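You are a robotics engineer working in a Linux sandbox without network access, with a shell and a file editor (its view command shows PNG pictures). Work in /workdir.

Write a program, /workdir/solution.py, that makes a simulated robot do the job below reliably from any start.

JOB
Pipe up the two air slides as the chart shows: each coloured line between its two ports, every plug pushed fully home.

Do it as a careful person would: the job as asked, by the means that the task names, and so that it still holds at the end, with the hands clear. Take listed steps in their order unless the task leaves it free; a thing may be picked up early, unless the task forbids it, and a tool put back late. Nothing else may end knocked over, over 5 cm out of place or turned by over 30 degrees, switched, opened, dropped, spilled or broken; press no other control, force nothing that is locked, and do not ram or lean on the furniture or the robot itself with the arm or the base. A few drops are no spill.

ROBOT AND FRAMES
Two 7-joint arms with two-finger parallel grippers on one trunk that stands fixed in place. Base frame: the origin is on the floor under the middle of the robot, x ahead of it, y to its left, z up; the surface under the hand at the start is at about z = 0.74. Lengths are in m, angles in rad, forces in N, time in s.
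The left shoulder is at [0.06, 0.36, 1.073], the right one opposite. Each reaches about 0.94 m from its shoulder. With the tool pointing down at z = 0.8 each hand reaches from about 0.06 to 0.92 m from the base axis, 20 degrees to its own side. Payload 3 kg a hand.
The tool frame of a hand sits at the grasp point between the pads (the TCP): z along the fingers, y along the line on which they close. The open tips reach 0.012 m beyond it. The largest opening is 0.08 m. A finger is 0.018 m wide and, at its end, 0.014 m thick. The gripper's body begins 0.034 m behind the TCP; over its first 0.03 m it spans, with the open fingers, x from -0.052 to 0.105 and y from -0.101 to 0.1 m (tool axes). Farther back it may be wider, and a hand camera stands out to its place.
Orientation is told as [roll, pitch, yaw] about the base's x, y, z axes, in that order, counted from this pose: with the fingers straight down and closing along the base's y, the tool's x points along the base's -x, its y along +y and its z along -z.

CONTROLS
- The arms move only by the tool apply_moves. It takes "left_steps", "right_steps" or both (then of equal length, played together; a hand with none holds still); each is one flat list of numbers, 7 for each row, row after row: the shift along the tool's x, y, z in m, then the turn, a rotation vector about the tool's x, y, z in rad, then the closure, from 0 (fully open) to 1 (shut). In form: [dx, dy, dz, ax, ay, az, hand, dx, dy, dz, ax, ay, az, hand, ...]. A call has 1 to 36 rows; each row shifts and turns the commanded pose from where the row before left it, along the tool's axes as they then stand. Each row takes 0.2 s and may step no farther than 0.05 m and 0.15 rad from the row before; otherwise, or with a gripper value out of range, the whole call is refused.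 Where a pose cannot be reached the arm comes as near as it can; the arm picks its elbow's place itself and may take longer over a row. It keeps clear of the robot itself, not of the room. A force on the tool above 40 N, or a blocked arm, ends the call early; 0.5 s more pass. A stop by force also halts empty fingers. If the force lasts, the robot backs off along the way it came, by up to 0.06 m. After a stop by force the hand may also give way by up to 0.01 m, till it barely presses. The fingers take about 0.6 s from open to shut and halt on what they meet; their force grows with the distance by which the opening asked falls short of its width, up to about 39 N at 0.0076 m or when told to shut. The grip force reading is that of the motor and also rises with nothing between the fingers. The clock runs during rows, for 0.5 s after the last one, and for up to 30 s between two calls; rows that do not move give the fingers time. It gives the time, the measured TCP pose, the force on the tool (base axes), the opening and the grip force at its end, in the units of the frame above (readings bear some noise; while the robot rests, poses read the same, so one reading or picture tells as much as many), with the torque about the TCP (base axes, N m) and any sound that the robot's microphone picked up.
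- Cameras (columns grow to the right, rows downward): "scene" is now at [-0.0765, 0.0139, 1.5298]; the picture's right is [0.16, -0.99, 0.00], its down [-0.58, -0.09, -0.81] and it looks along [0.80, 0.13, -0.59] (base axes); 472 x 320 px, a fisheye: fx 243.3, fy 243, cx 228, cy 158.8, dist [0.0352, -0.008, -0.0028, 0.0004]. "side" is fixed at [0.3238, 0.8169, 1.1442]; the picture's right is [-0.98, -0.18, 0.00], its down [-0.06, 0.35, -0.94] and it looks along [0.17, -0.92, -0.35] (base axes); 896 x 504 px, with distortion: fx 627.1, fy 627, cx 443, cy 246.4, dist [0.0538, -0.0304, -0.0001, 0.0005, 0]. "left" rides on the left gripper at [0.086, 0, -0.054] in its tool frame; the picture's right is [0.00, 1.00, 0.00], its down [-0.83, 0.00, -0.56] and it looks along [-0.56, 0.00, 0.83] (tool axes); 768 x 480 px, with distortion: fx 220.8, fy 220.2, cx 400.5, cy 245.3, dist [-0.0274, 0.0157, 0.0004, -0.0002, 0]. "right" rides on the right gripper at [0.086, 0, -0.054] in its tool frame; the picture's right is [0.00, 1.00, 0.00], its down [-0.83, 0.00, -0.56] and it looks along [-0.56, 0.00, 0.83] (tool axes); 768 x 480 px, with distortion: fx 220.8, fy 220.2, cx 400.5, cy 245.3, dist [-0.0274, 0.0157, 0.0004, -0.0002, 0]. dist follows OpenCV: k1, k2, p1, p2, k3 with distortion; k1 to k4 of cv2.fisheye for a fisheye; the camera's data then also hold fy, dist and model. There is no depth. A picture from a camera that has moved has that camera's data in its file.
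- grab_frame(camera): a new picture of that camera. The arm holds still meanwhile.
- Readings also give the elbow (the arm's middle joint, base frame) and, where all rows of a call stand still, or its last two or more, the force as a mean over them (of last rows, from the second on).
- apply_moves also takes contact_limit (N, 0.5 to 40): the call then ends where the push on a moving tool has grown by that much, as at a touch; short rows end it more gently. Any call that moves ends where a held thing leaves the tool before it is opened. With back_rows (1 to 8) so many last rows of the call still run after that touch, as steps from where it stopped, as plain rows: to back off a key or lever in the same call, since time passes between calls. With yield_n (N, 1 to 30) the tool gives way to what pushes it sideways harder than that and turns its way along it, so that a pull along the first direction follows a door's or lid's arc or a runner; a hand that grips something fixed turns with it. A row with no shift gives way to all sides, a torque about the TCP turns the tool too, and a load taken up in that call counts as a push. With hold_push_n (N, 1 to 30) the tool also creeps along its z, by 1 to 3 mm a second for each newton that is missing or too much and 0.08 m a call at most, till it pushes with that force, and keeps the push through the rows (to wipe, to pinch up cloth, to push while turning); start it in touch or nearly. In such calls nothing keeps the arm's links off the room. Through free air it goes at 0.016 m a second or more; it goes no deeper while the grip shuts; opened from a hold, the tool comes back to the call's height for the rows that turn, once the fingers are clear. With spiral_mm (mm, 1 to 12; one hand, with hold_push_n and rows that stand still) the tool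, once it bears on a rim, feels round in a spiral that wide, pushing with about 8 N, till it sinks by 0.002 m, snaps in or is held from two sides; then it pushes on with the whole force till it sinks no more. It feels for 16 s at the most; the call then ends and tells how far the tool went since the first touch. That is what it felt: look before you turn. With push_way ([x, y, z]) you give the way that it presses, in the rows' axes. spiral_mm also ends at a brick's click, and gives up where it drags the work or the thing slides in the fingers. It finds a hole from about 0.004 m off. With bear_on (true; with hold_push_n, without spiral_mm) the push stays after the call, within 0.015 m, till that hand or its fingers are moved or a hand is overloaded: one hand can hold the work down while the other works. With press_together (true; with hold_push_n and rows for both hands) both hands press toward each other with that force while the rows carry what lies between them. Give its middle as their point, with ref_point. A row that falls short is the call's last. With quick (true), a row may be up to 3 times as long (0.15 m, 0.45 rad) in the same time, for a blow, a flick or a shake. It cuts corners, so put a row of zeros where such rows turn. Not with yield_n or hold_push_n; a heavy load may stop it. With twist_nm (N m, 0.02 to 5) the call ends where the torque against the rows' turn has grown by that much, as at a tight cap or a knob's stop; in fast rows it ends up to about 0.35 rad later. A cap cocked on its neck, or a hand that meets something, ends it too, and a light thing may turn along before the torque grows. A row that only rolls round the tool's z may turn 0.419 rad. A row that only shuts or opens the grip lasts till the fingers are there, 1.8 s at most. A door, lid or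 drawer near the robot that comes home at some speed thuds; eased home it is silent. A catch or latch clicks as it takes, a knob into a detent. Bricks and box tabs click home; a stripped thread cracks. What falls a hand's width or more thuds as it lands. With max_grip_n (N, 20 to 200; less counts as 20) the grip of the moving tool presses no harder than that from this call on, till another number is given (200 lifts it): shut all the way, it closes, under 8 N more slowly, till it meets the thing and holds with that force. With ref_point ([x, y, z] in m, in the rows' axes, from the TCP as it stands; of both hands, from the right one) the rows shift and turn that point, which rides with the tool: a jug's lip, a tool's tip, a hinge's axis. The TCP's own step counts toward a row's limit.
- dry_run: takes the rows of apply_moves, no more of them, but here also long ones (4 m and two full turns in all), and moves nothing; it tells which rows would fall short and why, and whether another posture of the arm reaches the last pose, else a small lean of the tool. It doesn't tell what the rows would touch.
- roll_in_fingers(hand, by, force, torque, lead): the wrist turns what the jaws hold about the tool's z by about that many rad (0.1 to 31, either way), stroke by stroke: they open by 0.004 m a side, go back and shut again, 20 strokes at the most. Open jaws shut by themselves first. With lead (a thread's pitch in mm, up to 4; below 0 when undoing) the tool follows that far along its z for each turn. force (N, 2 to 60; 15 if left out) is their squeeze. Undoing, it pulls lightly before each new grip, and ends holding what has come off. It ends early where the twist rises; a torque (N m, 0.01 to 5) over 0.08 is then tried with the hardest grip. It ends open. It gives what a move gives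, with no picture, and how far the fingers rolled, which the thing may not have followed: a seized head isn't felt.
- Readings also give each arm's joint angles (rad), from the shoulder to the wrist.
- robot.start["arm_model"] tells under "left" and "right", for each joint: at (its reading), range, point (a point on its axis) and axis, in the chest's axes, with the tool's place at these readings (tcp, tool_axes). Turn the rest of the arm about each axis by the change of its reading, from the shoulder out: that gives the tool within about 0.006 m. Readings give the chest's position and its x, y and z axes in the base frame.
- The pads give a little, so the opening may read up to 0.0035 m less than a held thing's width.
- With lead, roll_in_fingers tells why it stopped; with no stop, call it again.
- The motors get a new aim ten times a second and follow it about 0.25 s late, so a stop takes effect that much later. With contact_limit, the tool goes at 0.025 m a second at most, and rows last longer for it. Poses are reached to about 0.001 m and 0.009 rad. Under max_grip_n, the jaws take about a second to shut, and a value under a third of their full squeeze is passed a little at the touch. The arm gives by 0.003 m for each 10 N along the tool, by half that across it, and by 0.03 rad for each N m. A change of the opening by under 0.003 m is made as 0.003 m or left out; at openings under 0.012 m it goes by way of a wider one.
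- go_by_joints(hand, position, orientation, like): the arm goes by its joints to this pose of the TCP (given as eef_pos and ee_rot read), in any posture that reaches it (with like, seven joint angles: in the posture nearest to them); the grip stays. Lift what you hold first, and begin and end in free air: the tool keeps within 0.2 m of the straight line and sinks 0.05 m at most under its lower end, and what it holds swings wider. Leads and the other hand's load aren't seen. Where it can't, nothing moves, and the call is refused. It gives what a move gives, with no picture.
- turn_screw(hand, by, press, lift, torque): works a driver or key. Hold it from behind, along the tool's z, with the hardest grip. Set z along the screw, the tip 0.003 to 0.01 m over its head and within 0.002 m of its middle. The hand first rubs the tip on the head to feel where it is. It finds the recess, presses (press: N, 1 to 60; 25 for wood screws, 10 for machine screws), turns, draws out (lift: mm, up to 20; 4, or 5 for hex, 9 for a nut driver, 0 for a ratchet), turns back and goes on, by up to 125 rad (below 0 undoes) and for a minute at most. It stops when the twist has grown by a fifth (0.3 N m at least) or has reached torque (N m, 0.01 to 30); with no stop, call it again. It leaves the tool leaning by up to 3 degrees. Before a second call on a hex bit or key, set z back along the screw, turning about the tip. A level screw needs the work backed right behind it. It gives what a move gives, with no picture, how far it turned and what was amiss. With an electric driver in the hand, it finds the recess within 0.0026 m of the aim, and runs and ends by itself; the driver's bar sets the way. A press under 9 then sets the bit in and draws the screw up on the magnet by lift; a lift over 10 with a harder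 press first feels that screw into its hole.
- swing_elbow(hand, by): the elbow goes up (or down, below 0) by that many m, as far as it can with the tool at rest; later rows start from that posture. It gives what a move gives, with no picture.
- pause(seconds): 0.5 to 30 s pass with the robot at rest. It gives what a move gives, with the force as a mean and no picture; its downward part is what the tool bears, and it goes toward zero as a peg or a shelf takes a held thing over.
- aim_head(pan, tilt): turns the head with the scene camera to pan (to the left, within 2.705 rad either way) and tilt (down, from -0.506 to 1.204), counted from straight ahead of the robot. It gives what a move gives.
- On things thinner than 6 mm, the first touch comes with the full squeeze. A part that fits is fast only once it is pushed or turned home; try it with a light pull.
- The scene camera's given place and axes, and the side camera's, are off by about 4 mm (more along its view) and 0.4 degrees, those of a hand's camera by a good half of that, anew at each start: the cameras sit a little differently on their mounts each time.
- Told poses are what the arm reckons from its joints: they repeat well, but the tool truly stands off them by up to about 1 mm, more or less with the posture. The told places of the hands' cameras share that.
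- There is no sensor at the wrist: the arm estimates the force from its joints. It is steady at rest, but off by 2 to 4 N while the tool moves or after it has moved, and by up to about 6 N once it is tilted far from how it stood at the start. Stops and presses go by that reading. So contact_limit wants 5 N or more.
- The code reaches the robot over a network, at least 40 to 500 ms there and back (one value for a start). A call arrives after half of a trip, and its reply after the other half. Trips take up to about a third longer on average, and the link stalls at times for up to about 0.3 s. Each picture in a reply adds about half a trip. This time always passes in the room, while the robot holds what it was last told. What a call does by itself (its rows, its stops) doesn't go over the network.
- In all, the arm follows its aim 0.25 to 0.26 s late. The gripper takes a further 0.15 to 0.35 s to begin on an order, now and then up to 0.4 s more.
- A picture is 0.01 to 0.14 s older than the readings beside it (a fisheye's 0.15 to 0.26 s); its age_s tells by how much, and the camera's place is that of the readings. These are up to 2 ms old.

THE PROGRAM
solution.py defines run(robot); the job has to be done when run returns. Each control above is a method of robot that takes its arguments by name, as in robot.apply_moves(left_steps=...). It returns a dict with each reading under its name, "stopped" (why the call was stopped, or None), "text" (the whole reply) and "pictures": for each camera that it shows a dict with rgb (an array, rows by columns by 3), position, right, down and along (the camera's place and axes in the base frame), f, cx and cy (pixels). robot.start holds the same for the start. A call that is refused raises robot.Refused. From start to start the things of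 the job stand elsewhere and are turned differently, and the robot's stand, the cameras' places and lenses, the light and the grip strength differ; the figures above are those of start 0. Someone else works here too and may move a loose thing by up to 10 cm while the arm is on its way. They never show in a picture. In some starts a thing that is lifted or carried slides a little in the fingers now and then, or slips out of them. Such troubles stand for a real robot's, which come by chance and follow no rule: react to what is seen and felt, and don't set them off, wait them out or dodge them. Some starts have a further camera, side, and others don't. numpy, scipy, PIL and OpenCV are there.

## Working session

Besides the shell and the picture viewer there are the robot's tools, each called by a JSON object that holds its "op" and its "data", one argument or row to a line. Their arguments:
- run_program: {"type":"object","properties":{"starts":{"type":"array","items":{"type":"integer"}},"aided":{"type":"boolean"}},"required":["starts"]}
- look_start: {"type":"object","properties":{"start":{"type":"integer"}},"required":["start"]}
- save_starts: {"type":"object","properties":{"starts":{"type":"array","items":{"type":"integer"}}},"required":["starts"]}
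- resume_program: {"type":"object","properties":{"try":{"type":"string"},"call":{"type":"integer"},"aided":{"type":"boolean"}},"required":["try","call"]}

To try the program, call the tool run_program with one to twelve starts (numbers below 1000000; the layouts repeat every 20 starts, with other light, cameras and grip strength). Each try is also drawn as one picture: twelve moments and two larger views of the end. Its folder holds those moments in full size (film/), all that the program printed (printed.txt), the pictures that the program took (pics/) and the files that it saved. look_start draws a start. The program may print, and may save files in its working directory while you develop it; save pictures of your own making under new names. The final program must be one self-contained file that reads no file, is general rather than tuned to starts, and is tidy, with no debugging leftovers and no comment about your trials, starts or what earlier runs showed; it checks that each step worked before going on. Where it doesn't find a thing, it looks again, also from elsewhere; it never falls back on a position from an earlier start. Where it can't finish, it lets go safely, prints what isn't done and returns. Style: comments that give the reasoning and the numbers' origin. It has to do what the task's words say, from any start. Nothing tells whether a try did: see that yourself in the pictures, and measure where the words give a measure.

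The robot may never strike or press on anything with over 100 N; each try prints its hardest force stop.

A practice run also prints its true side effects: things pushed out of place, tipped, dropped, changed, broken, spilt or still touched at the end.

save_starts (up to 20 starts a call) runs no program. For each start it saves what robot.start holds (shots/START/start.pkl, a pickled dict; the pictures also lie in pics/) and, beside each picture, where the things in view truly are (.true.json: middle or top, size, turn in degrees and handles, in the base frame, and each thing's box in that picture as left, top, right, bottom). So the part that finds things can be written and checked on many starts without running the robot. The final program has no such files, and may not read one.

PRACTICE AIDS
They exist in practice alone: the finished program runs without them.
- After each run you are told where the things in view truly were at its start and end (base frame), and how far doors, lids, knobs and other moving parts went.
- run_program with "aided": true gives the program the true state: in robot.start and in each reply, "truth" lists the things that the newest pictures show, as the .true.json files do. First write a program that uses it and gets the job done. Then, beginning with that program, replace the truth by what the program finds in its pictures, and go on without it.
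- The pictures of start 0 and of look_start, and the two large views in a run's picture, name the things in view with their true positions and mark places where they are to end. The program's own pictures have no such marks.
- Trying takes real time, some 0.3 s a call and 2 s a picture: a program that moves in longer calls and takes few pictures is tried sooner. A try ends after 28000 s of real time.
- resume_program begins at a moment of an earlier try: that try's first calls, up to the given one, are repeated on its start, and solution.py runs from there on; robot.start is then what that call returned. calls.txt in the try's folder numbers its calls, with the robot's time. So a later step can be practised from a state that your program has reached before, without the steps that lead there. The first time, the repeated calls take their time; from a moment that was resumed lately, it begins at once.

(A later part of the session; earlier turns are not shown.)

```bash
cd /workdir/dev; cat parts/1_head.py parts/2_view.py parts/3_arm.py parts/4_rail.py
```

```text
"""Pipe up the two air slides as the chart shows.

The hand cameras find the row of ten ports, read the chart behind it and map the loose
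lines.  The plugs are then taken one at a time, in an order that keeps the others
uncovered, measured in the fingers, pushed home and tried with a light pull.

Once the ports are found, all places are in the rail frame: its origin lies on the bench
under the middle of the row, level with the ports' mouths; x points into the ports, y to
the left and z up.  Units are m, rad and N.
"""
import contextlib
import copy
import itertools
from collections import Counter, namedtuple
from functools import cached_property, lru_cache

import cv2
import numpy as np
from scipy import ndimage
from scipy.optimize import least_squares
from scipy.spatial import cKDTree
from scipy.spatial.transform import Rotation

# --- The parts, as measured in calibrated close-ups -----------------------------------
PORT_NAMES = ("slide A OPEN", "slide A SHUT", "valve 1", "valve 2", "valve 3", "valve 4",
              "valve P", "supply AIR", "slide B OPEN", "slide B SHUT")
PORT_HEIGHT = 0.046
PORTS = np.array([(0.0, y, PORT_HEIGHT) for y in
                  (0.293, 0.237, 0.145, 0.095, 0.045, -0.005, -0.055, -0.145, -0.237, -0.293)])
COLLAR_INNER, COLLAR_OUTER = 0.0045, 0.0085      # radii of a port's blue ring
# A plug is a hexagonal body with a stem in front and a brass ferrule behind.  Its pose is
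# that of the body's middle, with x toward the stem.
BODY_HALF, BODY_RADIUS, AXIS_HEIGHT = 0.0135, 0.00905, 0.008
STEM_END, FERRULE_END = 0.0255, -0.0223
FERRULE_RADII = (0.0045, 0.0057)
HOME = PORTS - (BODY_HALF - 0.0013, 0, 0)        # a plug that is home presses its collar in
TUBE_LENGTH, TUBE_STEP = 0.39, 0.008             # a tube's course is kept in such steps

# Hues (degrees) of the lines once the bench is balanced to grey; black goes by darkness.
HUES = {"yellow": 45.0, "red": 3.0, "green": 134.0, "blue": 223.0}
COLOURS = (*HUES, "black")

# --- The robot, from its description ---------------------------------------------------
BENCH_Z = 0.74                                   # rough; the ports tell it exactly
MAX_OPENING = 0.08
TOOL_DOWN = np.diag([-1.0, 1.0, -1.0])
CAMERA_POSITION = np.array([0.086, 0.0, -0.054])                  # in the tool frame
CAMERA_AXES = np.array([(0, 1, 0), (-0.8268, 0, -0.5625), (-0.5625, 0, 0.8268)]).T
PAD_MIDDLE = (0.0047, 0.0021)    # of a dark finger pad: outward of its face, beyond the TCP
FINGER_HALF_WIDTH, FINGER_THICKNESS, FINGER_REACH = 0.009, 0.014, 0.012
SHOULDER = np.array([0.06, 0.36, 1.073])         # the left one
WRIST_BACK, WRIST_REACH = 0.207, 0.77            # from the TCP; from the shoulder, elbow still bent
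SIDES = {"left": 1.0, "right": -1.0}
# Leaning back this far keeps the gripper's body off the solenoids and the regulator's knob
# at a port, and still keeps the hand camera 2 cm above the bench when a plug is picked up.
LEAN = 0.42


class Failure(Exception):
    """A step that did not work, and may be tried again."""


class Stuck(Exception):
    """The job cannot safely go on."""


def turn(axis, angle):
    return Rotation.from_euler(axis, angle).as_matrix()


def tool_axes(lean=0.0, yaw=0.0):
    """Fingers down, their tips swung forward by lean, the whole turned by yaw."""
    return turn("z", yaw) @ turn("y", -lean) @ TOOL_DOWN


def ramp(value, low, high):
    return np.clip((value - low) / (high - low), 0.0, 1.0)


def sample(image, pixels, outside=0.0):
    """Bilinear values of an image at an array of (column, row) places."""
    flat = np.clip(pixels, -1e4, 1e4).astype(np.float32).reshape(-1, 2)
    count = len(flat)
    flat = np.resize(flat, (count // 1024 + 1, 1024, 2))     # remap takes no long rows
    values = cv2.remap(image, flat, None, cv2.INTER_LINEAR, borderValue=outside)
    return values.reshape(-1, *image.shape[2:])[:count].reshape(pixels.shape[:-1] + image.shape[2:])


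# ======================================================================================
# Pictures
# ======================================================================================
class View:
    """One picture of a hand camera, placed by its arm's current calibration."""

    def __init__(self, arm, picture):
        self.arm = arm
        self.rgb = np.asarray(picture["rgb"])
        self.told_position = np.array(picture["position"], float)
        told = np.array([picture["right"], picture["down"], picture["along"]], float).T
        self.told_axes = Rotation.from_matrix(told).as_matrix()
        self.lens = np.array([[picture["f"], 0, picture["cx"]],
                              [0, picture.get("fy", picture["f"]), picture["cy"]], [0, 0, 1.0]])
        self.dist = np.array(picture.get("dist", np.zeros(5)), float)
        tool = self.told_axes @ CAMERA_AXES.T
        self.told_tool = self.told_position - tool @ CAMERA_POSITION, tool
        self.bias = arm.told_pose()[0] - self.told_tool[0]
        self.opening = arm.opening
        self.place()

    def place(self):
        shift, twist = self.arm.mount[:3], self.arm.mount[3:]
        self.position, self.axes = self.arm.to_rail(
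            self.told_position + self.arm.bias + self.told_axes @ shift,
            self.told_axes @ Rotation.from_rotvec(twist).as_matrix())
        self.tool = self.arm.to_rail(self.told_tool[0] + self.arm.bias, self.told_tool[1])

    def project(self, points):
        local = (np.asarray(points) - self.position) @ self.axes
        k1, k2, p1, p2, k3 = self.dist
        depth = np.maximum(local[..., 2], 1e-3)
        x, y = local[..., 0] / depth, local[..., 1] / depth
        r2 = np.minimum(x * x + y * y, 9.0)       # far outside the picture the lens model fails
        gain = 1 + r2 * (k1 + r2 * (k2 + r2 * k3))
        u = x * gain + 2 * p1 * x * y + p2 * (r2 + 2 * x * x)
        v = y * gain + p1 * (r2 + 2 * y * y) + 2 * p2 * x * y
        return np.stack([self.lens[0, 0] * u + self.lens[0, 2],
                         self.lens[1, 1] * v + self.lens[1, 2]], -1)

    def rays(self, pixels):
        flat = cv2.undistortPointsIter(np.asarray(pixels, float).reshape(-1, 1, 2), self.lens,
                                       self.dist, None, None, (cv2.TERM_CRITERIA_COUNT, 30, 0))
        return np.c_[flat.reshape(-1, 2), np.ones(len(flat))] @ self.axes.T

    def at_height(self, pixels, height):
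        """Where the pixels' rays come down to a height (very far off if they never do)."""
        rays = self.rays(pixels)
        return self.position + rays * (height - self.position[2]) / np.minimum(rays[:, 2:], -1e-3)

    @cached_property
    def unhidden(self):
        """1 where the picture shows the room, 0 where it shows the gripper itself."""
        position, axes = self.tool
        half = self.opening / 2
        parts = [list(itertools.product((-0.025, 0.025), (-0.12, 0.12), (-0.031, -0.08)))]
        for side in (-1, 1):                      # a finger thickens from 14 mm to 26 mm
            parts.append([(x, side * (half + y), z) for x in (-0.011, 0.011)
                          for y, z in ((-0.002, 0.014), (0.016, 0.014), (0.0, -0.04), (0.03, -0.04))])
        mask = np.ones(self.rgb.shape[:2], np.float32)
        for corners in parts:
            pixels = self.project(position + np.array(corners) @ axes.T)
            cv2.fillConvexPoly(mask, cv2.convexHull(pixels.astype(np.int32)), 0.0)
        return mask

    @cached_property
    def balanced(self):
        """The picture with the bench under the camera taken as white."""
        rows, columns = np.mgrid[4:self.rgb.shape[0]:8, 4:self.rgb.shape[1]:8].reshape(2, -1)
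        rays = self.rays(np.c_[columns, rows])
        steepness = -rays[:, 2] / np.linalg.norm(rays, axis=1)
        bench = steepness >= np.quantile(steepness, 0.75)
        white = np.median(self.rgb[rows[bench], columns[bench]], axis=0)
        return cv2.GaussianBlur((self.rgb / np.maximum(white, 1)).astype(np.float32), (0, 0), 0.6)

    @cached_property
    def tones(self):
        """The balanced picture with its shadows opened up, for finding edges."""
        return [np.sqrt(self.balanced)]

    @cached_property
    def maps(self):
        """For each colour, how much each pixel looks like it (0 to 1)."""
        hue, saturation, value = cv2.split(cv2.cvtColor(self.balanced, cv2.COLOR_RGB2HSV))
        vivid = ramp(saturation, 0.15, 0.5) * ramp(saturation * value, 0.04, 0.1)
        maps = {}
        for colour, middle in HUES.items():
            off = np.abs((hue - middle + 180) % 360 - 180)
            maps[colour] = vivid * ramp(off, 26.0, 16.0)
        around = cv2.morphologyEx(value, cv2.MORPH_CLOSE, np.ones((61, 61), np.uint8))
        maps["black"] = ramp(value / (around + 1e-3), 0.75, 0.4) * (1 - vivid)
        return {name: (image * self.unhidden).astype(np.float32) for name, image in maps.items()}


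# ======================================================================================
# Arms
# ======================================================================================
class Arm:
    """One arm, moved in the rail frame as its own camera sees it."""

    def __init__(self, robot, name):
        self.robot, self.name, self.side = robot, name, SIDES[name]
        self.rail = np.array([0.0, 0.0, BENCH_Z, 0.0])    # origin and yaw in the base frame
        self.mount = np.zeros(6)                          # the camera's shift and twist
        self.bias = np.zeros(3)                           # told tool less told camera places
        self.reply = robot.start
        # Rows count from the commanded pose, which the readings do not tell, so it is kept.
        self.aim = self.told_pose()
        self.closure = float(np.clip(1 - self.opening / MAX_OPENING, 0, 1))
        self.heard_pop = False                            # a plug was pulled out of its port

    @property
    def opening(self):
        return self.reply[self.name + "_gripper_width"]

    @property
    def force(self):
        return np.array(self.reply[self.name + "_ft_force"]) @ turn("z", self.rail[3])

    def heard(self, sound):
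        return any("heard" in line and sound in line for line in self.reply["text"].splitlines())

    def told_pose(self):
        return (np.array(self.reply[self.name + "_eef_pos"], float),
                turn("xyz", self.reply[self.name + "_ee_rot"]) @ TOOL_DOWN)

    def pose(self):
        return self.to_rail(*self.told_pose())

    def to_rail(self, position, axes):
        back = turn("z", -self.rail[3])
        return back @ (position - self.rail[:3]), back @ axes

    def to_base(self, position, axes):
        forth = turn("z", self.rail[3])
        return self.rail[:3] + forth @ np.asarray(position, float), forth @ axes

    def _rows(self, poses, step):
        """Rows for straight legs through the poses, and the commanded pose after each."""
        position, axes = self.aim
        rows, aims = [], []
        for pose in poses:
            goal, goal_axes = self.to_base(*pose)
            shift, swing = goal - position, Rotation.from_matrix(axes.T @ goal_axes).as_rotvec()
            count = max(1, int(np.ceil(max(np.linalg.norm(shift) / step, np.linalg.norm(swing) / 0.14))))
            for _ in range(count):
                rows.append([*(axes.T @ shift / count), *(swing / count), self.closure])
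                position = position + shift / count
                axes = axes @ Rotation.from_rotvec(swing / count).as_matrix()
                aims.append((position, axes))
        return rows, aims

    def _steps(self, rows):
        return {self.name + "_steps": [float(number) for row in rows for number in row]}

    def move(self, *poses, step=0.045, opening=None, **options):
        """Go through (position, axes) poses; False if something stopped the tool."""
        if opening is not None:
            self.closure = 1 - opening / MAX_OPENING
        rows, aims = self._rows(poses, step)
        for first in range(0, len(rows), 36):
            self.reply = self.robot.apply_moves(**self._steps(rows[first:first + 36]), **options)
            self.heard_pop |= self.heard("pop")
            if self.reply["stopped"] or "out of reach" in self.reply["text"]:
                self.aim = self.told_pose()
                return False
            self.aim = aims[first:first + 36][-1]
        return True

    def stretch(self, position, axes):
        """How far the wrist is from the shoulder in a pose."""
        position, axes = self.to_base(position, axes)
        return np.linalg.norm(position - WRIST_BACK * axes[:, 2] - SHOULDER * (1, self.side, 1))

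    def reaches(self, *poses):
        rows, _ = self._rows(poses, 0.1)
        return "every row is in reach" in self.robot.dry_run(**self._steps(rows))["text"]

    def stay(self, count, **options):
        """Rows that stand still, to work the fingers or to push."""
        return self.move(*[self.to_rail(*self.aim)] * count, **options)

    def shift(self, offset, **options):
        position, axes = self.to_rail(*self.aim)
        return self.move((position + offset, axes), **options)

    def settle(self, pose, **options):
        """Go to a pose and come to rest, since a picture is older than the pose told with it."""
        if not self.move(pose, pose, **options):
            return False
        # Each stop under load leaves the kept aim a little off; it is eased back to the readings.
        (position, axes), (told, told_axes) = self.aim, self.told_pose()
        self.aim = (position + told) / 2, Rotation.from_matrix([axes, told_axes]).mean().as_matrix()
        return True

    def give_way(self):
        """Go with the pull of a tube that is caught on the hand, but not into the blocks."""
        position, axes = self.pose()
        x, y = position[:2] + 0.05 * self.force[:2] / max(np.linalg.norm(self.force[:2]), 6.0)
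        note('give way', position, self.force)
        self.move(((min(x, max(position[0], -0.06)), y, position[2]), axes), step=0.01, contact_limit=10)

    def rise(self, height, opening=None):
        """Draw the fingers back until they are at least so high."""
        for _ in range(4):
            position, axes = self.pose()
            if self.shift(max(height - position[2], 0) * axes[:, 2] / axes[2, 2], step=0.02, opening=opening,
                          contact_limit=8):
                return
            self.give_way()

    def let_go(self):
        """Open only a little among the lines; over them wider, lest a plug stay jammed askew."""
        self.stay(2, opening=min(self.opening + 0.012, MAX_OPENING) if self.closure == 1 else None)
        self.rise(min(self.pose()[0][2] + 0.025, 0.125))
        self.rise(0.125, opening=0.05)

    def shake_off(self):
        """Drop a loop that may hang round a finger, which it does only while it is taut."""
        for sideways in (0.06, -0.12):
            if not self.shift((0, self.side * sideways, 0), opening=MAX_OPENING, contact_limit=8):
                self.give_way()

    def look(self):
        return View(self, self.robot.grab_frame(camera=self.name)["pictures"][self.name])

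    def look_from(self, position, axes):
        for options in ({}, *[{"contact_limit": 12}] * 4):
            self.settle((position, axes), opening=MAX_OPENING, **options)
            if not self.reply["stopped"]:
                return self.look()
            self.give_way()
            self.shake_off()
        raise Stuck(f"the {self.name} hand is caught")

    def look_down(self, x, y):
        """A picture from 0.22 m over (x, y); the finger tips then pass over all the blocks.

        Where the arm is too short, the camera stays back and looks ahead instead.
        """
        for back in np.arange(0.0, 0.15, 0.01):
            axes = tool_axes(-0.4 * ramp(back, 0.08, 0.0))
            position = (x - back, y, 0.218) - axes @ CAMERA_POSITION
            if self.stretch(position, axes) < WRIST_REACH:
                break
        return self.look_from(position, axes)

    @property
    def flipped(self):
        """Whether the wrist has rolled over, as it may where it passes through straight."""
        return abs(self.reply[self.name + "_joint angles"][4]) > np.pi / 2

    @property
    def twisted(self):
        """Whether the posture is a dead end: the elbow drifts sideways from move to move."""
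        return self.flipped or abs(self.reply[self.name + "_joint angles"][2]) > 0.8

    def untwist(self, back):
        """Go by the joints to the upright posture, so far behind where the tool now is."""
        position = self.told_pose()[0] - (back, 0, 0)
        swing = float(-np.arctan2(*(position - SHOULDER * (1, self.side, 1))[1::-1]))
        note('untwist', self.name, position, self.reply[self.name + "_joint angles"])
        with contextlib.suppress(self.robot.Refused):
            self.reply = self.robot.go_by_joints(hand=self.name, position=position.tolist(),
                                                 orientation=[0.0, 0.0, 0.0],
                                                 like=[swing, 0.2, 0.0, 2.2, 0.0, 0.8, swing])
            self.aim = self.told_pose()
        note('untwisted', self.reply[self.name + "_joint angles"])

    def park(self):
        """Up and out to its own side, clear of the other arm, and with the elbow upright."""
        (x, y, _), axes = self.pose()
        # A flipped wrist only gets up there by leaning back further.
        self.move(((min(x, -0.13), y, 0.23), axes @ turn("y", -0.25 * self.flipped)))
        rest = np.array([0.53, self.rail[1] + 0.56 * self.side, BENCH_Z + 0.23])
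        for attempt, back in enumerate((0.0, 0.0, 0.04, 0.07)):
            if attempt or self.flipped:
                self.untwist(back)
            if self.move(self.to_rail(rest, tool_axes())) and not self.twisted:
                return
        if np.linalg.norm(self.told_pose()[0] - rest) > 0.05:
            raise Stuck(f"the {self.name} arm cannot get out of the way")
# ======================================================================================
# The ports
# ======================================================================================
def find_rail(views):
    """Origin and yaw of the row of blue collars in the views' frame, or None."""
    spots = []
    for view in views:
        blue = cv2.morphologyEx((view.maps["blue"] > 0.4).astype(np.uint8), cv2.MORPH_CLOSE,
                                np.ones((3, 3), np.uint8))
        _, _, boxes, middles = cv2.connectedComponentsWithStats(blue)
        compact = (boxes[:, 4] >= 8) & (boxes[:, 2] < 50) & (boxes[:, 3] < 30)
        if compact.any():
            spots.extend(view.at_height(middles[compact], PORT_HEIGHT)[:, :2])
    if len(spots) < 7:
        return None
    spots = np.array(spots)
    tree = cKDTree(spots)
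    best_score, best = 0.0, None
    for spot, port_y, yaw in itertools.product(spots, PORTS[:, 1], np.arange(-0.6, 0.6, 0.015)):
        along = np.array([-np.sin(yaw), np.cos(yaw)])
        origin = spot - port_y * along
        misses = tree.query(origin + PORTS[:, 1:2] * along)[0]
        score = ramp(misses, 0.02, 0.005).sum()
        if score > best_score:
            best_score, best = score, (origin, yaw)
    # The row slid by one valve port still explains four or five collars, but no more.
    return best if best_score > 6.0 else None


def find_collar(view, port, reach):
    """The pixel of a free port's mouth, looked for within reach of where it should be."""
    cell = 0.0004
    half = int((COLLAR_OUTER + 0.002) / cell)
    radius = np.hypot(*np.mgrid[-half:half + 1, -half:half + 1]) * cell
    ring = ramp(radius, COLLAR_INNER - cell, COLLAR_INNER + cell) * ramp(
        radius, COLLAR_OUTER + cell, COLLAR_OUTER - cell)
    span = half + int(reach / cell)
    up, left = np.mgrid[-span:span + 1, -span:span + 1] * cell
    pixels = view.project(PORTS[port] + np.stack([0 * up, left, up], -1))
    patch = sample(np.maximum(view.balanced[..., 2] - view.balanced[..., 0], 0), pixels)
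    match = cv2.matchTemplate(patch, ring.astype(np.float32), cv2.TM_CCOEFF_NORMED)
    row, column = np.unravel_index(np.argmax(match), match.shape)
    window = np.s_[row:row + 2 * half + 1, column:column + 2 * half + 1]
    if match[row, column] < 0.55 or sample(view.unhidden, pixels[window]).min() < 0.5:
        return None
    # The ring's outline includes its side wall; only the bore's rim lies in the mouth's plane.
    middle = np.array([left[row + half, column + half], up[row + half, column + half]])
    level = np.median(patch[window][ring > 0.9])
    bore = ramp(patch, 0.85 * level, 0.15 * level - 1e-6)
    for _ in range(5):
        weight = bore * ramp(np.hypot(left - middle[0], up - middle[1]), 0.0068, 0.006) + 1e-9
        middle = np.array([(weight * left).sum(), (weight * up).sum()]) / weight.sum()
    if weight.sum() * cell ** 2 < 0.3 * np.pi * COLLAR_INNER ** 2:
        return None
    return view.project(PORTS[port] + (0.0, *middle))


def find_pads(views):
    """The open pads' middles as (point in the tool frame, pixel), from like views."""
    # The pads stay put in the pictures while dark things behind them do not.
    value = np.sort([view.balanced.max(axis=2) for view in views], axis=0)[-2]
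    view, pads = views[0], []
    for side in (-1, 1):
        point = np.array([0.0, side * (view.opening / 2 + PAD_MIDDLE[0]), PAD_MIDDLE[1]])
        column, row = view.project(view.tool[0] + view.tool[1] @ point).astype(int)
        window = value[row - 45:row + 45, column - 45:column + 45]
        dark, light = np.median(window[38:52, 38:52]), np.quantile(window, 0.65)
        blob = cv2.morphologyEx((window < dark + 0.35 * (light - dark)).astype(np.uint8),
                                cv2.MORPH_OPEN, cv2.getStructuringElement(cv2.MORPH_ELLIPSE, (11, 11)))
        _, labels, boxes, middles = cv2.connectedComponentsWithStats(blob)
        label = labels[45, 45]
        width, height = boxes[label, 2:4] / view.lens[0, 0]
        if abs(width - 0.197) < 0.03 and abs(height - 0.248) < 0.03:     # a pad's size as angles
            pads.append((point, middles[label] + (column - 45, row - 45)))
    return pads


def adjust(arm, views, reach, pads=()):
    """Fit the rail's pose and the camera's mount; gives the number of collars that agree.

    The pads tie the camera to the tool, the collars tie it to the rail.
    """
    arm.bias = np.median([view.bias for view in views], axis=0)
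    seen = []
    for view in views:
        view.place()
        near = [port for port in range(len(PORTS))
                if abs(PORTS[port, 1] - view.position[1]) < 1.3 * abs(view.position[0])]
        found = [(port, find_collar(view, port, reach)) for port in near]
        found = [(PORTS[port], pixel) for port, pixel in found if pixel is not None]
        if found:
            seen.append((view, *map(np.array, zip(*found))))
    if not seen:
        return 0
    first_guess = np.r_[arm.rail[:2], BENCH_Z, arm.rail[3], np.zeros(6)]
    # The mount's spread is the one stated for the hand cameras.
    spread = np.array([0.05, 0.05, 0.005, 0.1, 0.002, 0.002, 0.004, 0.004, 0.004, 0.004])

    def misfit(guess):
        arm.rail, arm.mount = guess[:4].copy(), guess[4:].copy()
        for view in views:
            view.place()
        errors = [(view.project(points) - pixels).ravel() / 0.5 for view, points, pixels in seen]
        position, axes = views[0].tool
        errors += [(views[0].project(position + axes @ point) - pixel) / 0.3 for point, pixel in pads]
        return np.concatenate([*errors, (guess - first_guess) / spread])

    fit = least_squares(misfit, np.r_[arm.rail, arm.mount], x_scale=0.001, loss="soft_l1", f_scale=2.0)
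    errors = misfit(fit.x)[:-len(spread) - 2 * len(pads)].reshape(-1, 2)
    return int((np.linalg.norm(errors, axis=1) < 4).sum())
```

```bash
cd /workdir/dev; cat parts/5_chart.py parts/6_plugs.py
```

```text
# ======================================================================================
# The chart
# ======================================================================================
def read_chart(view):
    """The colour that the chart gives to each port from left to right, or None.

    The chart draws the ports as an evenly spaced row of dots in the order in which they
    stand, and each line as a U that hangs from two dots.
    """
    # Redraw the picture as a pinhole camera would see it, upright and aimed behind the rail.
    ahead = np.array([0.24, 0.0, 0.12]) - view.position
    ahead /= np.linalg.norm(ahead)
    right = np.cross(ahead, (0, 0, 1.0))
    right /= np.linalg.norm(right)
    rows, columns = np.mgrid[-200:200, -400:400] / 440.0
    rays = ahead + columns[..., None] * right + rows[..., None] * np.cross(ahead, right)
    over_blocks = view.position[2] - view.position[0] * rays[..., 2] / rays[..., 0] > 0.09
    pixels = view.project(view.position + rays)
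    maps = {colour: sample(view.maps[colour], pixels) * over_blocks for colour in COLOURS}

    dots, legs = [], []
    for colour in HUES:
        _, labels, boxes, _ = cv2.connectedComponentsWithStats((maps[colour] > 0.4).astype(np.uint8))
        for label in 1 + np.argsort(-boxes[1:, 4])[:5]:
            left, top, width, height, area = boxes[label]
            shape = labels[top:top + height, left:left + width] == label
            if area < 150 or shape[:height // 2, width // 2].any():
                continue                          # not a U that is open at the top
            for start, stop in ((0, width // 2), (width // 2, width)):
                points = np.argwhere(shape[:, start:stop])[:, ::-1] + (left + start, top)
                depth = points[:, 1] - points[:, 1].min()
                if depth.max() >= 36:
                    dots.append(points[depth < 16].mean(axis=0))
                    legs.append(points[(depth > 26) & (depth < 36)].mean(axis=0) - dots[-1])
            break
    if len(dots) != 2 * len(HUES):
        return None
    order = np.argsort([dot[0] for dot in dots])
    dots, legs = np.array(dots)[order], np.array(legs)[order]

    # Black is also the colour of the print, so its two places are found as the gaps that
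    # make the row even (up to perspective) and that have a dark leg hanging from them.
    readings = []
    for taken in itertools.combinations(range(len(PORTS)), len(dots)):
        slots = np.array(taken, float)
        a, b, c = np.linalg.lstsq(np.c_[slots, np.ones_like(slots), -slots * dots[:, 0]],
                                  dots[:, 0], rcond=None)[0]
        every = np.arange(len(PORTS))
        across = (a * every + b) / (c * every + 1)
        if np.abs(across[list(taken)] - dots[:, 0]).max() > 0.12 * np.median(np.diff(across)):
            continue
        row = np.c_[across, np.polyval(np.polyfit(*dots.T, 1), across)]
        slope, level = np.polyfit(dots[:, 0], legs, 1)
        down = across[:, None] * slope + level
        probes = row[:, None] + np.linspace(0, 1, 6)[:, None] * down[:, None]
        votes = np.array([sample(cv2.dilate(maps[colour], np.ones((3, 5))), probes).min(axis=1)
                          for colour in COLOURS])
        colours = [COLOURS[index] for index in votes.argmax(axis=0)]
        if votes.max(axis=0).min() > 0.4 and all(colours.count(colour) == 2 for colour in COLOURS):
            readings.append(colours)
    return readings[0] if len(readings) == 1 else None


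# ======================================================================================
# Plugs and tubes
# ======================================================================================
class Prism:
    """A prism or cut pyramid along x, whose outline can be scored against a picture."""

    def __init__(self, sides, ends, radii, rear_only=False):
        angles = np.arange(sides) * 2 * np.pi / sides
        self.corners = np.array([(x, radius * np.cos(angle), radius * np.sin(angle))
                                 for x, radius in zip(ends, radii) for angle in angles])
        k = np.arange(sides)
        after, before = (k + 1) % sides, (k - 1) % sides
        walls = np.cross(self.corners[after] - self.corners[k], self.corners[k + sides] - self.corners[k])
        self.normals = np.vstack([walls, (-1, 0, 0), (1, 0, 0)])
        self.offsets = np.sum(self.normals * self.corners[[*k, 0, sides]], axis=1)
        if rear_only:
            self.offsets[:sides] = np.inf
        self.edges = np.r_[np.c_[k, k + sides], np.c_[k, after], np.c_[k + sides, after + sides]]
        self.edge_faces = np.r_[np.c_[k, before], np.c_[k, 0 * k + sides], np.c_[k, 0 * k + sides + 1]]

    def score(self, view, likeness, positions, axes, reach, sharp):
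        """For each pose, by how much the likeness drops across the outline (at best 1).

        With sharp, plain contrast counts too: unlike the likeness, it peaks right on an edge.
        """
        eyes = np.einsum("nij,ni->nj", axes, view.position - positions)
        facing = (eyes @ self.normals.T > self.offsets)[:, self.edge_faces]
        outline = facing[..., 0] != facing[..., 1]
        poses, edges = np.nonzero(facing.any(axis=2) if sharp else outline)
        corners = view.project(positions[:, None] + self.corners @ axes.transpose(0, 2, 1))
        start, end = corners[poses, self.edges[edges, 0]], corners[poses, self.edges[edges, 1]]
        length = np.linalg.norm(end - start, axis=1) + 1e-9
        out = (end - start)[:, ::-1] * (1, -1) / length[:, None]
        out *= reach * np.sign(np.sum(out * (start - corners.mean(axis=1)[poses]), axis=1))[:, None]
        spots = start + np.array([0.2, 0.5, 0.8])[:, None, None] * (end - start)
        probes = np.array([spots - out, spots + out])
        inner, outer = sample(likeness, probes)
        drop = (inner - outer) * outline[poses, edges]
        if sharp:
            contrast = [np.linalg.norm(np.subtract(*sample(tones, probes)), axis=-1) for tones in view.tones]
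            drop = 0.3 * drop + np.tanh(np.min(contrast, axis=0) / 0.25)
        return (np.bincount(poses, drop.mean(axis=0) * length, len(positions))
                / (np.bincount(poses, outline[poses, edges] * length, len(positions)) + 1e-9))


BODY = Prism(6, (-BODY_HALF, BODY_HALF), (BODY_RADIUS, BODY_RADIUS))
BODY_REAR = Prism(6, (-BODY_HALF, BODY_HALF), (BODY_RADIUS, BODY_RADIUS), rear_only=True)
FERRULE = Prism(10, (FERRULE_END, -BODY_HALF), FERRULE_RADII)
FERRULE_REAR = Prism(10, (FERRULE_END, -BODY_HALF), FERRULE_RADII, rear_only=True)
# The parts of a plug that count in a fit: (weight, shape, whether it is brass).  Seen from behind,
# the long faces' edges crowd onto those of the rear faces, so these also count by themselves.
FROM_ABOVE = (1.0, BODY, False), (0.5, FERRULE, True)
FROM_BEHIND = (0.4, BODY, False), (0.4, FERRULE, True), (0.6, BODY_REAR, False), (0.5, FERRULE_REAR, True)


class Plug:
    def __init__(self, colour, position, axes, quality=0.0):
        self.colour, self.position, self.axes, self.quality = colour, position, axes, quality
        self.yaw = float(np.arctan2(axes[1, 0], axes[0, 0]))
        self.heading = np.array([np.cos(self.yaw), np.sin(self.yaw), 0.0])
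        self.tube = self.along(FERRULE_END)[None, :2]     # seen from above, from the ferrule on
        # A plug in plain view scores about 1.1, one that is only expected 0.  Brass may pass
        # for a coloured plug up to 0.8, and a shadow for a black one up to 0.68.
        self.doubt = max(0.0, (0.68 if colour == "black" else 0.8) - quality) if quality else 0.0

    def along(self, distance):
        return self.position + np.multiply.outer(distance, self.axes[:, 0])

    def beside(self, places):
        """(x, y) places as distances ahead of the plug's middle and to its left."""
        return (places - self.position[:2]) @ turn("z", self.yaw)[:2, :2]

    def near(self, places):
        """Whether (x, y) places lie within the plug's blurred outline, seen from above."""
        return (np.abs(self.beside(places)) < (STEM_END + 0.003, BODY_RADIUS + 0.005)).all(axis=-1)


def apart(plug, other):
    return np.linalg.norm(plug.position - other.position)


def plug_score(views, colour, positions, axes, reach, parts=FROM_ABOVE):
    """How well each pose explains the views; reach is the probes' distance from an edge."""
    total = 0.0
    for view in views:
        depth = (positions[0] - view.position) @ view.axes[:, 2]
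        pixels = max(1.0, reach * view.lens[0, 0] / depth)
        for weight, shape, brass in parts:
            likeness = view.maps["yellow" if brass else colour]
            total += weight * shape.score(view, likeness, positions, axes, pixels, sharp=reach <= 0.001)
    return total / len(views)


def fit_plug(views, guess, spread, rough=True, parts=FROM_ABOVE):
    """Refine a plug's pose by a shrinking random search.

    spread is how far the guess may be off: along, then about the plug's x, y and z.
    """
    random = np.random.default_rng(0)

    def poses(changes):
        changes = changes * spread
        return (guess.position + changes[:, :3] @ guess.axes.T,
                guess.axes @ Rotation.from_euler("xyz", changes[:, 3:]).as_matrix())

    middle, scatter = np.zeros(6), np.eye(6)
    for reach in (0.003, 0.0025, 0.002, 0.0015, 0.0011, 0.001) * rough + (0.0005,) * 7:
        changes = random.multivariate_normal(middle, scatter, 300 if reach > 0.002 else 120)
        scores = plug_score(views, guess.colour, *poses(changes), reach, parts)
        best = changes[np.argsort(0.003 * np.sum(changes ** 2, axis=1) - scores)[:18]]
        scatter = 0.25 * scatter + 0.75 * (best - middle).T @ (best - middle) / len(best)
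        middle = best.mean(axis=0)
    positions, axes = poses(middle[None])
    return Plug(guess.colour, positions[0], axes[0], plug_score(views, guess.colour, positions, axes, 0.002)[0])


def fit_held(views, guess):
    """Refine the pose of a plug in the fingers, as it is in the last of the views.

    The plug stays put in the pictures while the background does not, so only what they have
    in common counts.  It is seen almost from behind: the body's rear face gives a few likely
    places, and for each the ferrule's offset from that face gives the pitch.
    """
    view = copy.copy(views[-1])
    view.tones = [other.tones[0] for other in views]
    view.maps = {colour: np.min([other.maps[colour] for other in views], axis=0) for colour in COLOURS}

    def merit(positions, axes):
        return (plug_score([view], guess.colour, positions, axes, 0.0005, FROM_BEHIND)
                - 2.5 * np.linalg.norm(positions - guess.position, axis=1)
                - 0.1 * np.linalg.norm(axes[:, :, 0] - guess.axes[:, 0], axis=1))

    ray = (guess.position - view.position) / np.linalg.norm(guess.position - view.position)
    far, high, roll = np.mgrid[-0.012:0.0121:0.003, -0.008:0.0081:0.0005, -20:31:10].reshape(3, -1)
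    positions = guess.position + np.outer(far, ray) + np.outer(high, np.cross(ray, guess.axes[:, 1]))
    axes = guess.axes @ turn("x", np.radians(roll)[:, None])
    scores = BODY_REAR.score(view, view.maps[guess.colour], positions, axes, 1.8, True)
    starts = [guess]
    for _ in range(6):
        best = np.argmax(scores)
        starts.append(Plug(guess.colour, positions[best], axes[best]))
        scores[(np.abs(far - far[best]) < 0.004) & (np.abs(high - high[best]) < 0.0012)] = -np.inf
    pitches = Rotation.from_rotvec(np.outer(np.linspace(-0.5, 0.5, 101), guess.axes[:, 1])).as_matrix()
    fits = []
    for plug in starts:
        axes = pitches @ plug.axes
        positions = plug.along(-BODY_HALF) + BODY_HALF * axes[:, :, 0]
        best = np.argmax(merit(positions, axes))
        fits.append(fit_plug([view], Plug(guess.colour, positions[best], axes[best]),
                             (0.0015, 0.0004, 0.0004, 0.05, 0.02, 0.015), rough=False, parts=FROM_BEHIND))
    return max(fits, key=lambda plug: merit(plug.position[None], plug.axes[None])[0])


class Scene:
    """What a few overlapping views show of the lines in front of the rail."""

    CELL = 0.002

    def __init__(self, views):
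        self.views = views
        eyes = np.array([view.position for view in views])
        self.corner = np.array([eyes[:, 0].min() - 0.16, eyes[:, 1].min() - 0.2])
        self.trusted = eyes[:, 1].min() - 0.1, eyes[:, 1].max() + 0.1
        self.grid = np.stack(np.meshgrid(np.arange(self.corner[0], -0.003, self.CELL),
                                         np.arange(self.corner[1], eyes[:, 1].max() + 0.2, self.CELL),
                                         indexing="ij"), -1)
        # A point in space belongs to a line if every view that shows it has that colour there.
        levels = np.arange(-0.006, 0.06, 0.004)
        slices = [self._slice(level) for level in levels]
        self.shown = np.sum(slices[3][0], axis=0) >= 2
        self.solid, self.height = {}, {}
        for colour in COLOURS:
            stack = np.array([np.where(shown, maps[colour], 1).min(axis=0) * (shown.sum(axis=0) >= 2)
                              for shown, maps in slices])
            weights = ndimage.uniform_filter(ramp(stack, 0.4, 1.0), (1, 3, 3))
            self.solid[colour] = stack.max(axis=0)
            self.height[colour] = np.tensordot(levels, weights, 1) / (weights.sum(axis=0) + 1e-3)

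    def _slice(self, level):
        """Per view, which cells at that height it shows, and their likeness to each colour."""
        points = np.dstack([self.grid, np.full(self.grid.shape[:2], level)])
        shown, maps = [], {colour: [] for colour in COLOURS}
        for view in self.views:
            pixels = view.project(points)
            offset = points - view.position
            shown.append((sample(view.unhidden, pixels) > 0.9) & (np.abs(offset[..., 1]) < 0.3))
            for colour in COLOURS:
                maps[colour].append(sample(view.maps[colour], pixels) * shown[-1])
            # Black cannot be told from the blocks' dark feet, only from the bench.
            maps["black"][-1] *= view.position[0] - offset[..., 0] * view.position[2] / offset[..., 2] < 0
        return np.array(shown), {colour: np.array(stack) for colour, stack in maps.items()}

    def covers(self, place):
        """Whether the views look down steeply enough on a place to tell things apart."""
        return self.trusted[0] < place[1] < self.trusted[1] and place[0] > self.corner[0] + 0.03

    def best_views(self, place):
        """The two or three views that show a place best."""
        def badness(view):
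            around = place + 0.015 * np.array([(1, 1, 0), (1, -1, 0), (-1, 1, 0), (-1, -1, 0)])
            return np.linalg.norm((view.position - place)[:2]) + 1 - sample(view.unhidden, view.project(around)).mean()
        views = sorted(self.views, key=badness)
        return views[:2] + [view for view in views[2:3] if badness(view) < 0.15]

    def at(self, image, places):
        """Values of a top view at (x, y) places."""
        return sample(image.astype(np.float32), ((places - self.corner) / self.CELL)[..., ::-1])

    def loose_plugs(self, colour, count, seated):
        """Up to count plugs of that colour, other than those seated at the given places."""
        disc = cv2.getStructuringElement(cv2.MORPH_ELLIPSE, (9, 9)).astype(np.float32)
        levels = (AXIS_HEIGHT, 0.02, 0.033, PORT_HEIGHT)      # a plug may hang on other lines
        fills = []
        for level in levels:
            shown, maps = self._slice(level)
            mean = maps[colour].sum(axis=0) / np.maximum(shown.sum(axis=0), 2)
            fills.append(cv2.filter2D(mean, -1, disc / disc.sum()))
        fills = np.array(fills)
        fill = fills.max(axis=0)
        # A tube fills a third of a disc as wide as a plug.
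        peaks = np.argwhere((fill == ndimage.maximum_filter(fill, 9)) & (fill > 0.42))
        plugs, tried = [], []
        for row, column in sorted(peaks, key=lambda peak: -fill[tuple(peak)]):
            level = levels[np.argmax(fills[:, row, column] > fill[row, column] - 0.05)]
            spot = np.array([*self.grid[row, column], level])
            if (len(tried) >= count + 3 or not self.covers(spot)
                    or any(np.linalg.norm(spot - other) < 0.017 for other in tried + seated)):
                continue
            tried.append(spot)
            plug = self._fit_at(colour, spot)
            others = seated + [other.position for other in plugs]
            lying = plug.position[2] < AXIS_HEIGHT + 0.004
            if lying:                                     # the bench tells its height more exactly
                plug.position[2] = AXIS_HEIGHT
            if (plug.quality > 0.5 and (lying or not plug.doubt)
                    and all(np.linalg.norm(plug.position - other) > 0.015 for other in others)):
                plugs.append(plug)
            if sum(plug.quality > 0.9 for plug in plugs) >= count:
                break
        plugs = sorted(plugs, key=lambda plug: -plug.quality)[:count]
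        for plug in plugs:
            plug.tube = self.follow_tube(plug)
        return plugs

    def _fit_at(self, colour, spot):
        views = self.best_views(spot)
        yaws, shifts = np.meshgrid(np.arange(0, 2 * np.pi, np.pi / 12), (-0.008, -0.004, 0, 0.004, 0.008))
        axes = Rotation.from_euler("z", yaws.reshape(-1, 1)).as_matrix()
        positions = spot + shifts.reshape(-1, 1) * axes[:, :, 0]
        scores = plug_score(views, colour, positions, axes, 0.003)
        # The tube leaves at the back; the stem in front is bare metal.
        for distance, weight in ((FERRULE_END - 0.005, 0.15), (STEM_END + 0.003, -0.15)):
            scores += weight * self.at(self.solid[colour], (positions + distance * axes[:, :, 0])[:, :2])
        best = np.argmax(scores)
        lying = spot[2] == AXIS_HEIGHT
        spread = (0.003, 0.002, 0.002, 0.15, 0.1, 0.15) if lying else (0.004, 0.003, 0.008, 0.3, 0.4, 0.2)
        return fit_plug(views, Plug(colour, positions[best], axes[best]), spread)

    def follow_tube(self, plug):
        """The tube's course seen from above, for a good half of its length (a beam search)."""
        ridge = cv2.GaussianBlur(self.solid[plug.colour].astype(np.float32), (0, 0), 0.8)
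        bends = np.linspace(-0.45, 0.45, 11)
        paths = plug.along(FERRULE_END)[None, None, :2]
        headings, costs = np.array([plug.yaw + np.pi]), np.zeros(1)
        for _ in range(int(0.23 / TUBE_STEP)):
            turned = headings[:, None] + bends
            places = paths[:, -1:] + TUBE_STEP * np.stack([np.cos(turned), np.sin(turned)], -1)
            totals = costs[:, None] + 1.5 * bends ** 2 - self.at(ridge, places)
            keep = np.unravel_index(np.argsort(totals, axis=None)[:200], totals.shape)
            paths = np.concatenate([paths[keep[0]], places[keep][:, None]], axis=1)
            headings, costs = turned[keep], totals[keep]
        backed = np.flatnonzero(self.at(ridge, paths[0]) > 0.3)
        return paths[0][:min(backed.max(initial=0), int(TUBE_LENGTH / 2 / TUBE_STEP)) + 1]

    def mate_tube(self, plug, mate):
        """Points 1 mm apart on the mate's half of the tube; over the plug its height is bridged."""
        steps = np.arange(0, len(mate.tube) - 0.99, 0.001 / TUBE_STEP)
        course = np.array([np.interp(steps, np.arange(len(mate.tube)), values) for values in mate.tube.T]).T
        shown = ~plug.near(course) | (steps == 0)
        heights = np.interp(steps, steps[shown], self.at(self.height[plug.colour], course[shown]))
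        return np.c_[course, heights]

    def others(self, plug):
        """Points on all the lines, without one plug and its half of the tube."""
        own = plug.near(self.grid) | (cKDTree(plug.tube).query(self.grid, distance_upper_bound=0.01)[0] < 0.009)
        points = []
        for colour in COLOURS:
            cells = (self.solid[colour] > 0.55) & (self.grid[..., 0] < -0.01)
            if colour == plug.colour:
                cells &= ~own
            # Specks are ferrules, stems and shadows; a piece of tube is longer.
            labels, _ = ndimage.label(ndimage.binary_dilation(cells), np.ones((3, 3)))
            for label, box in enumerate(ndimage.find_objects(labels), 1):
                if max(labels[box].shape) * self.CELL < 0.022:
                    cells[box] &= labels[box] != label
            points.append(np.c_[self.grid[cells], self.height[colour][cells]])
        return np.vstack(points)
```

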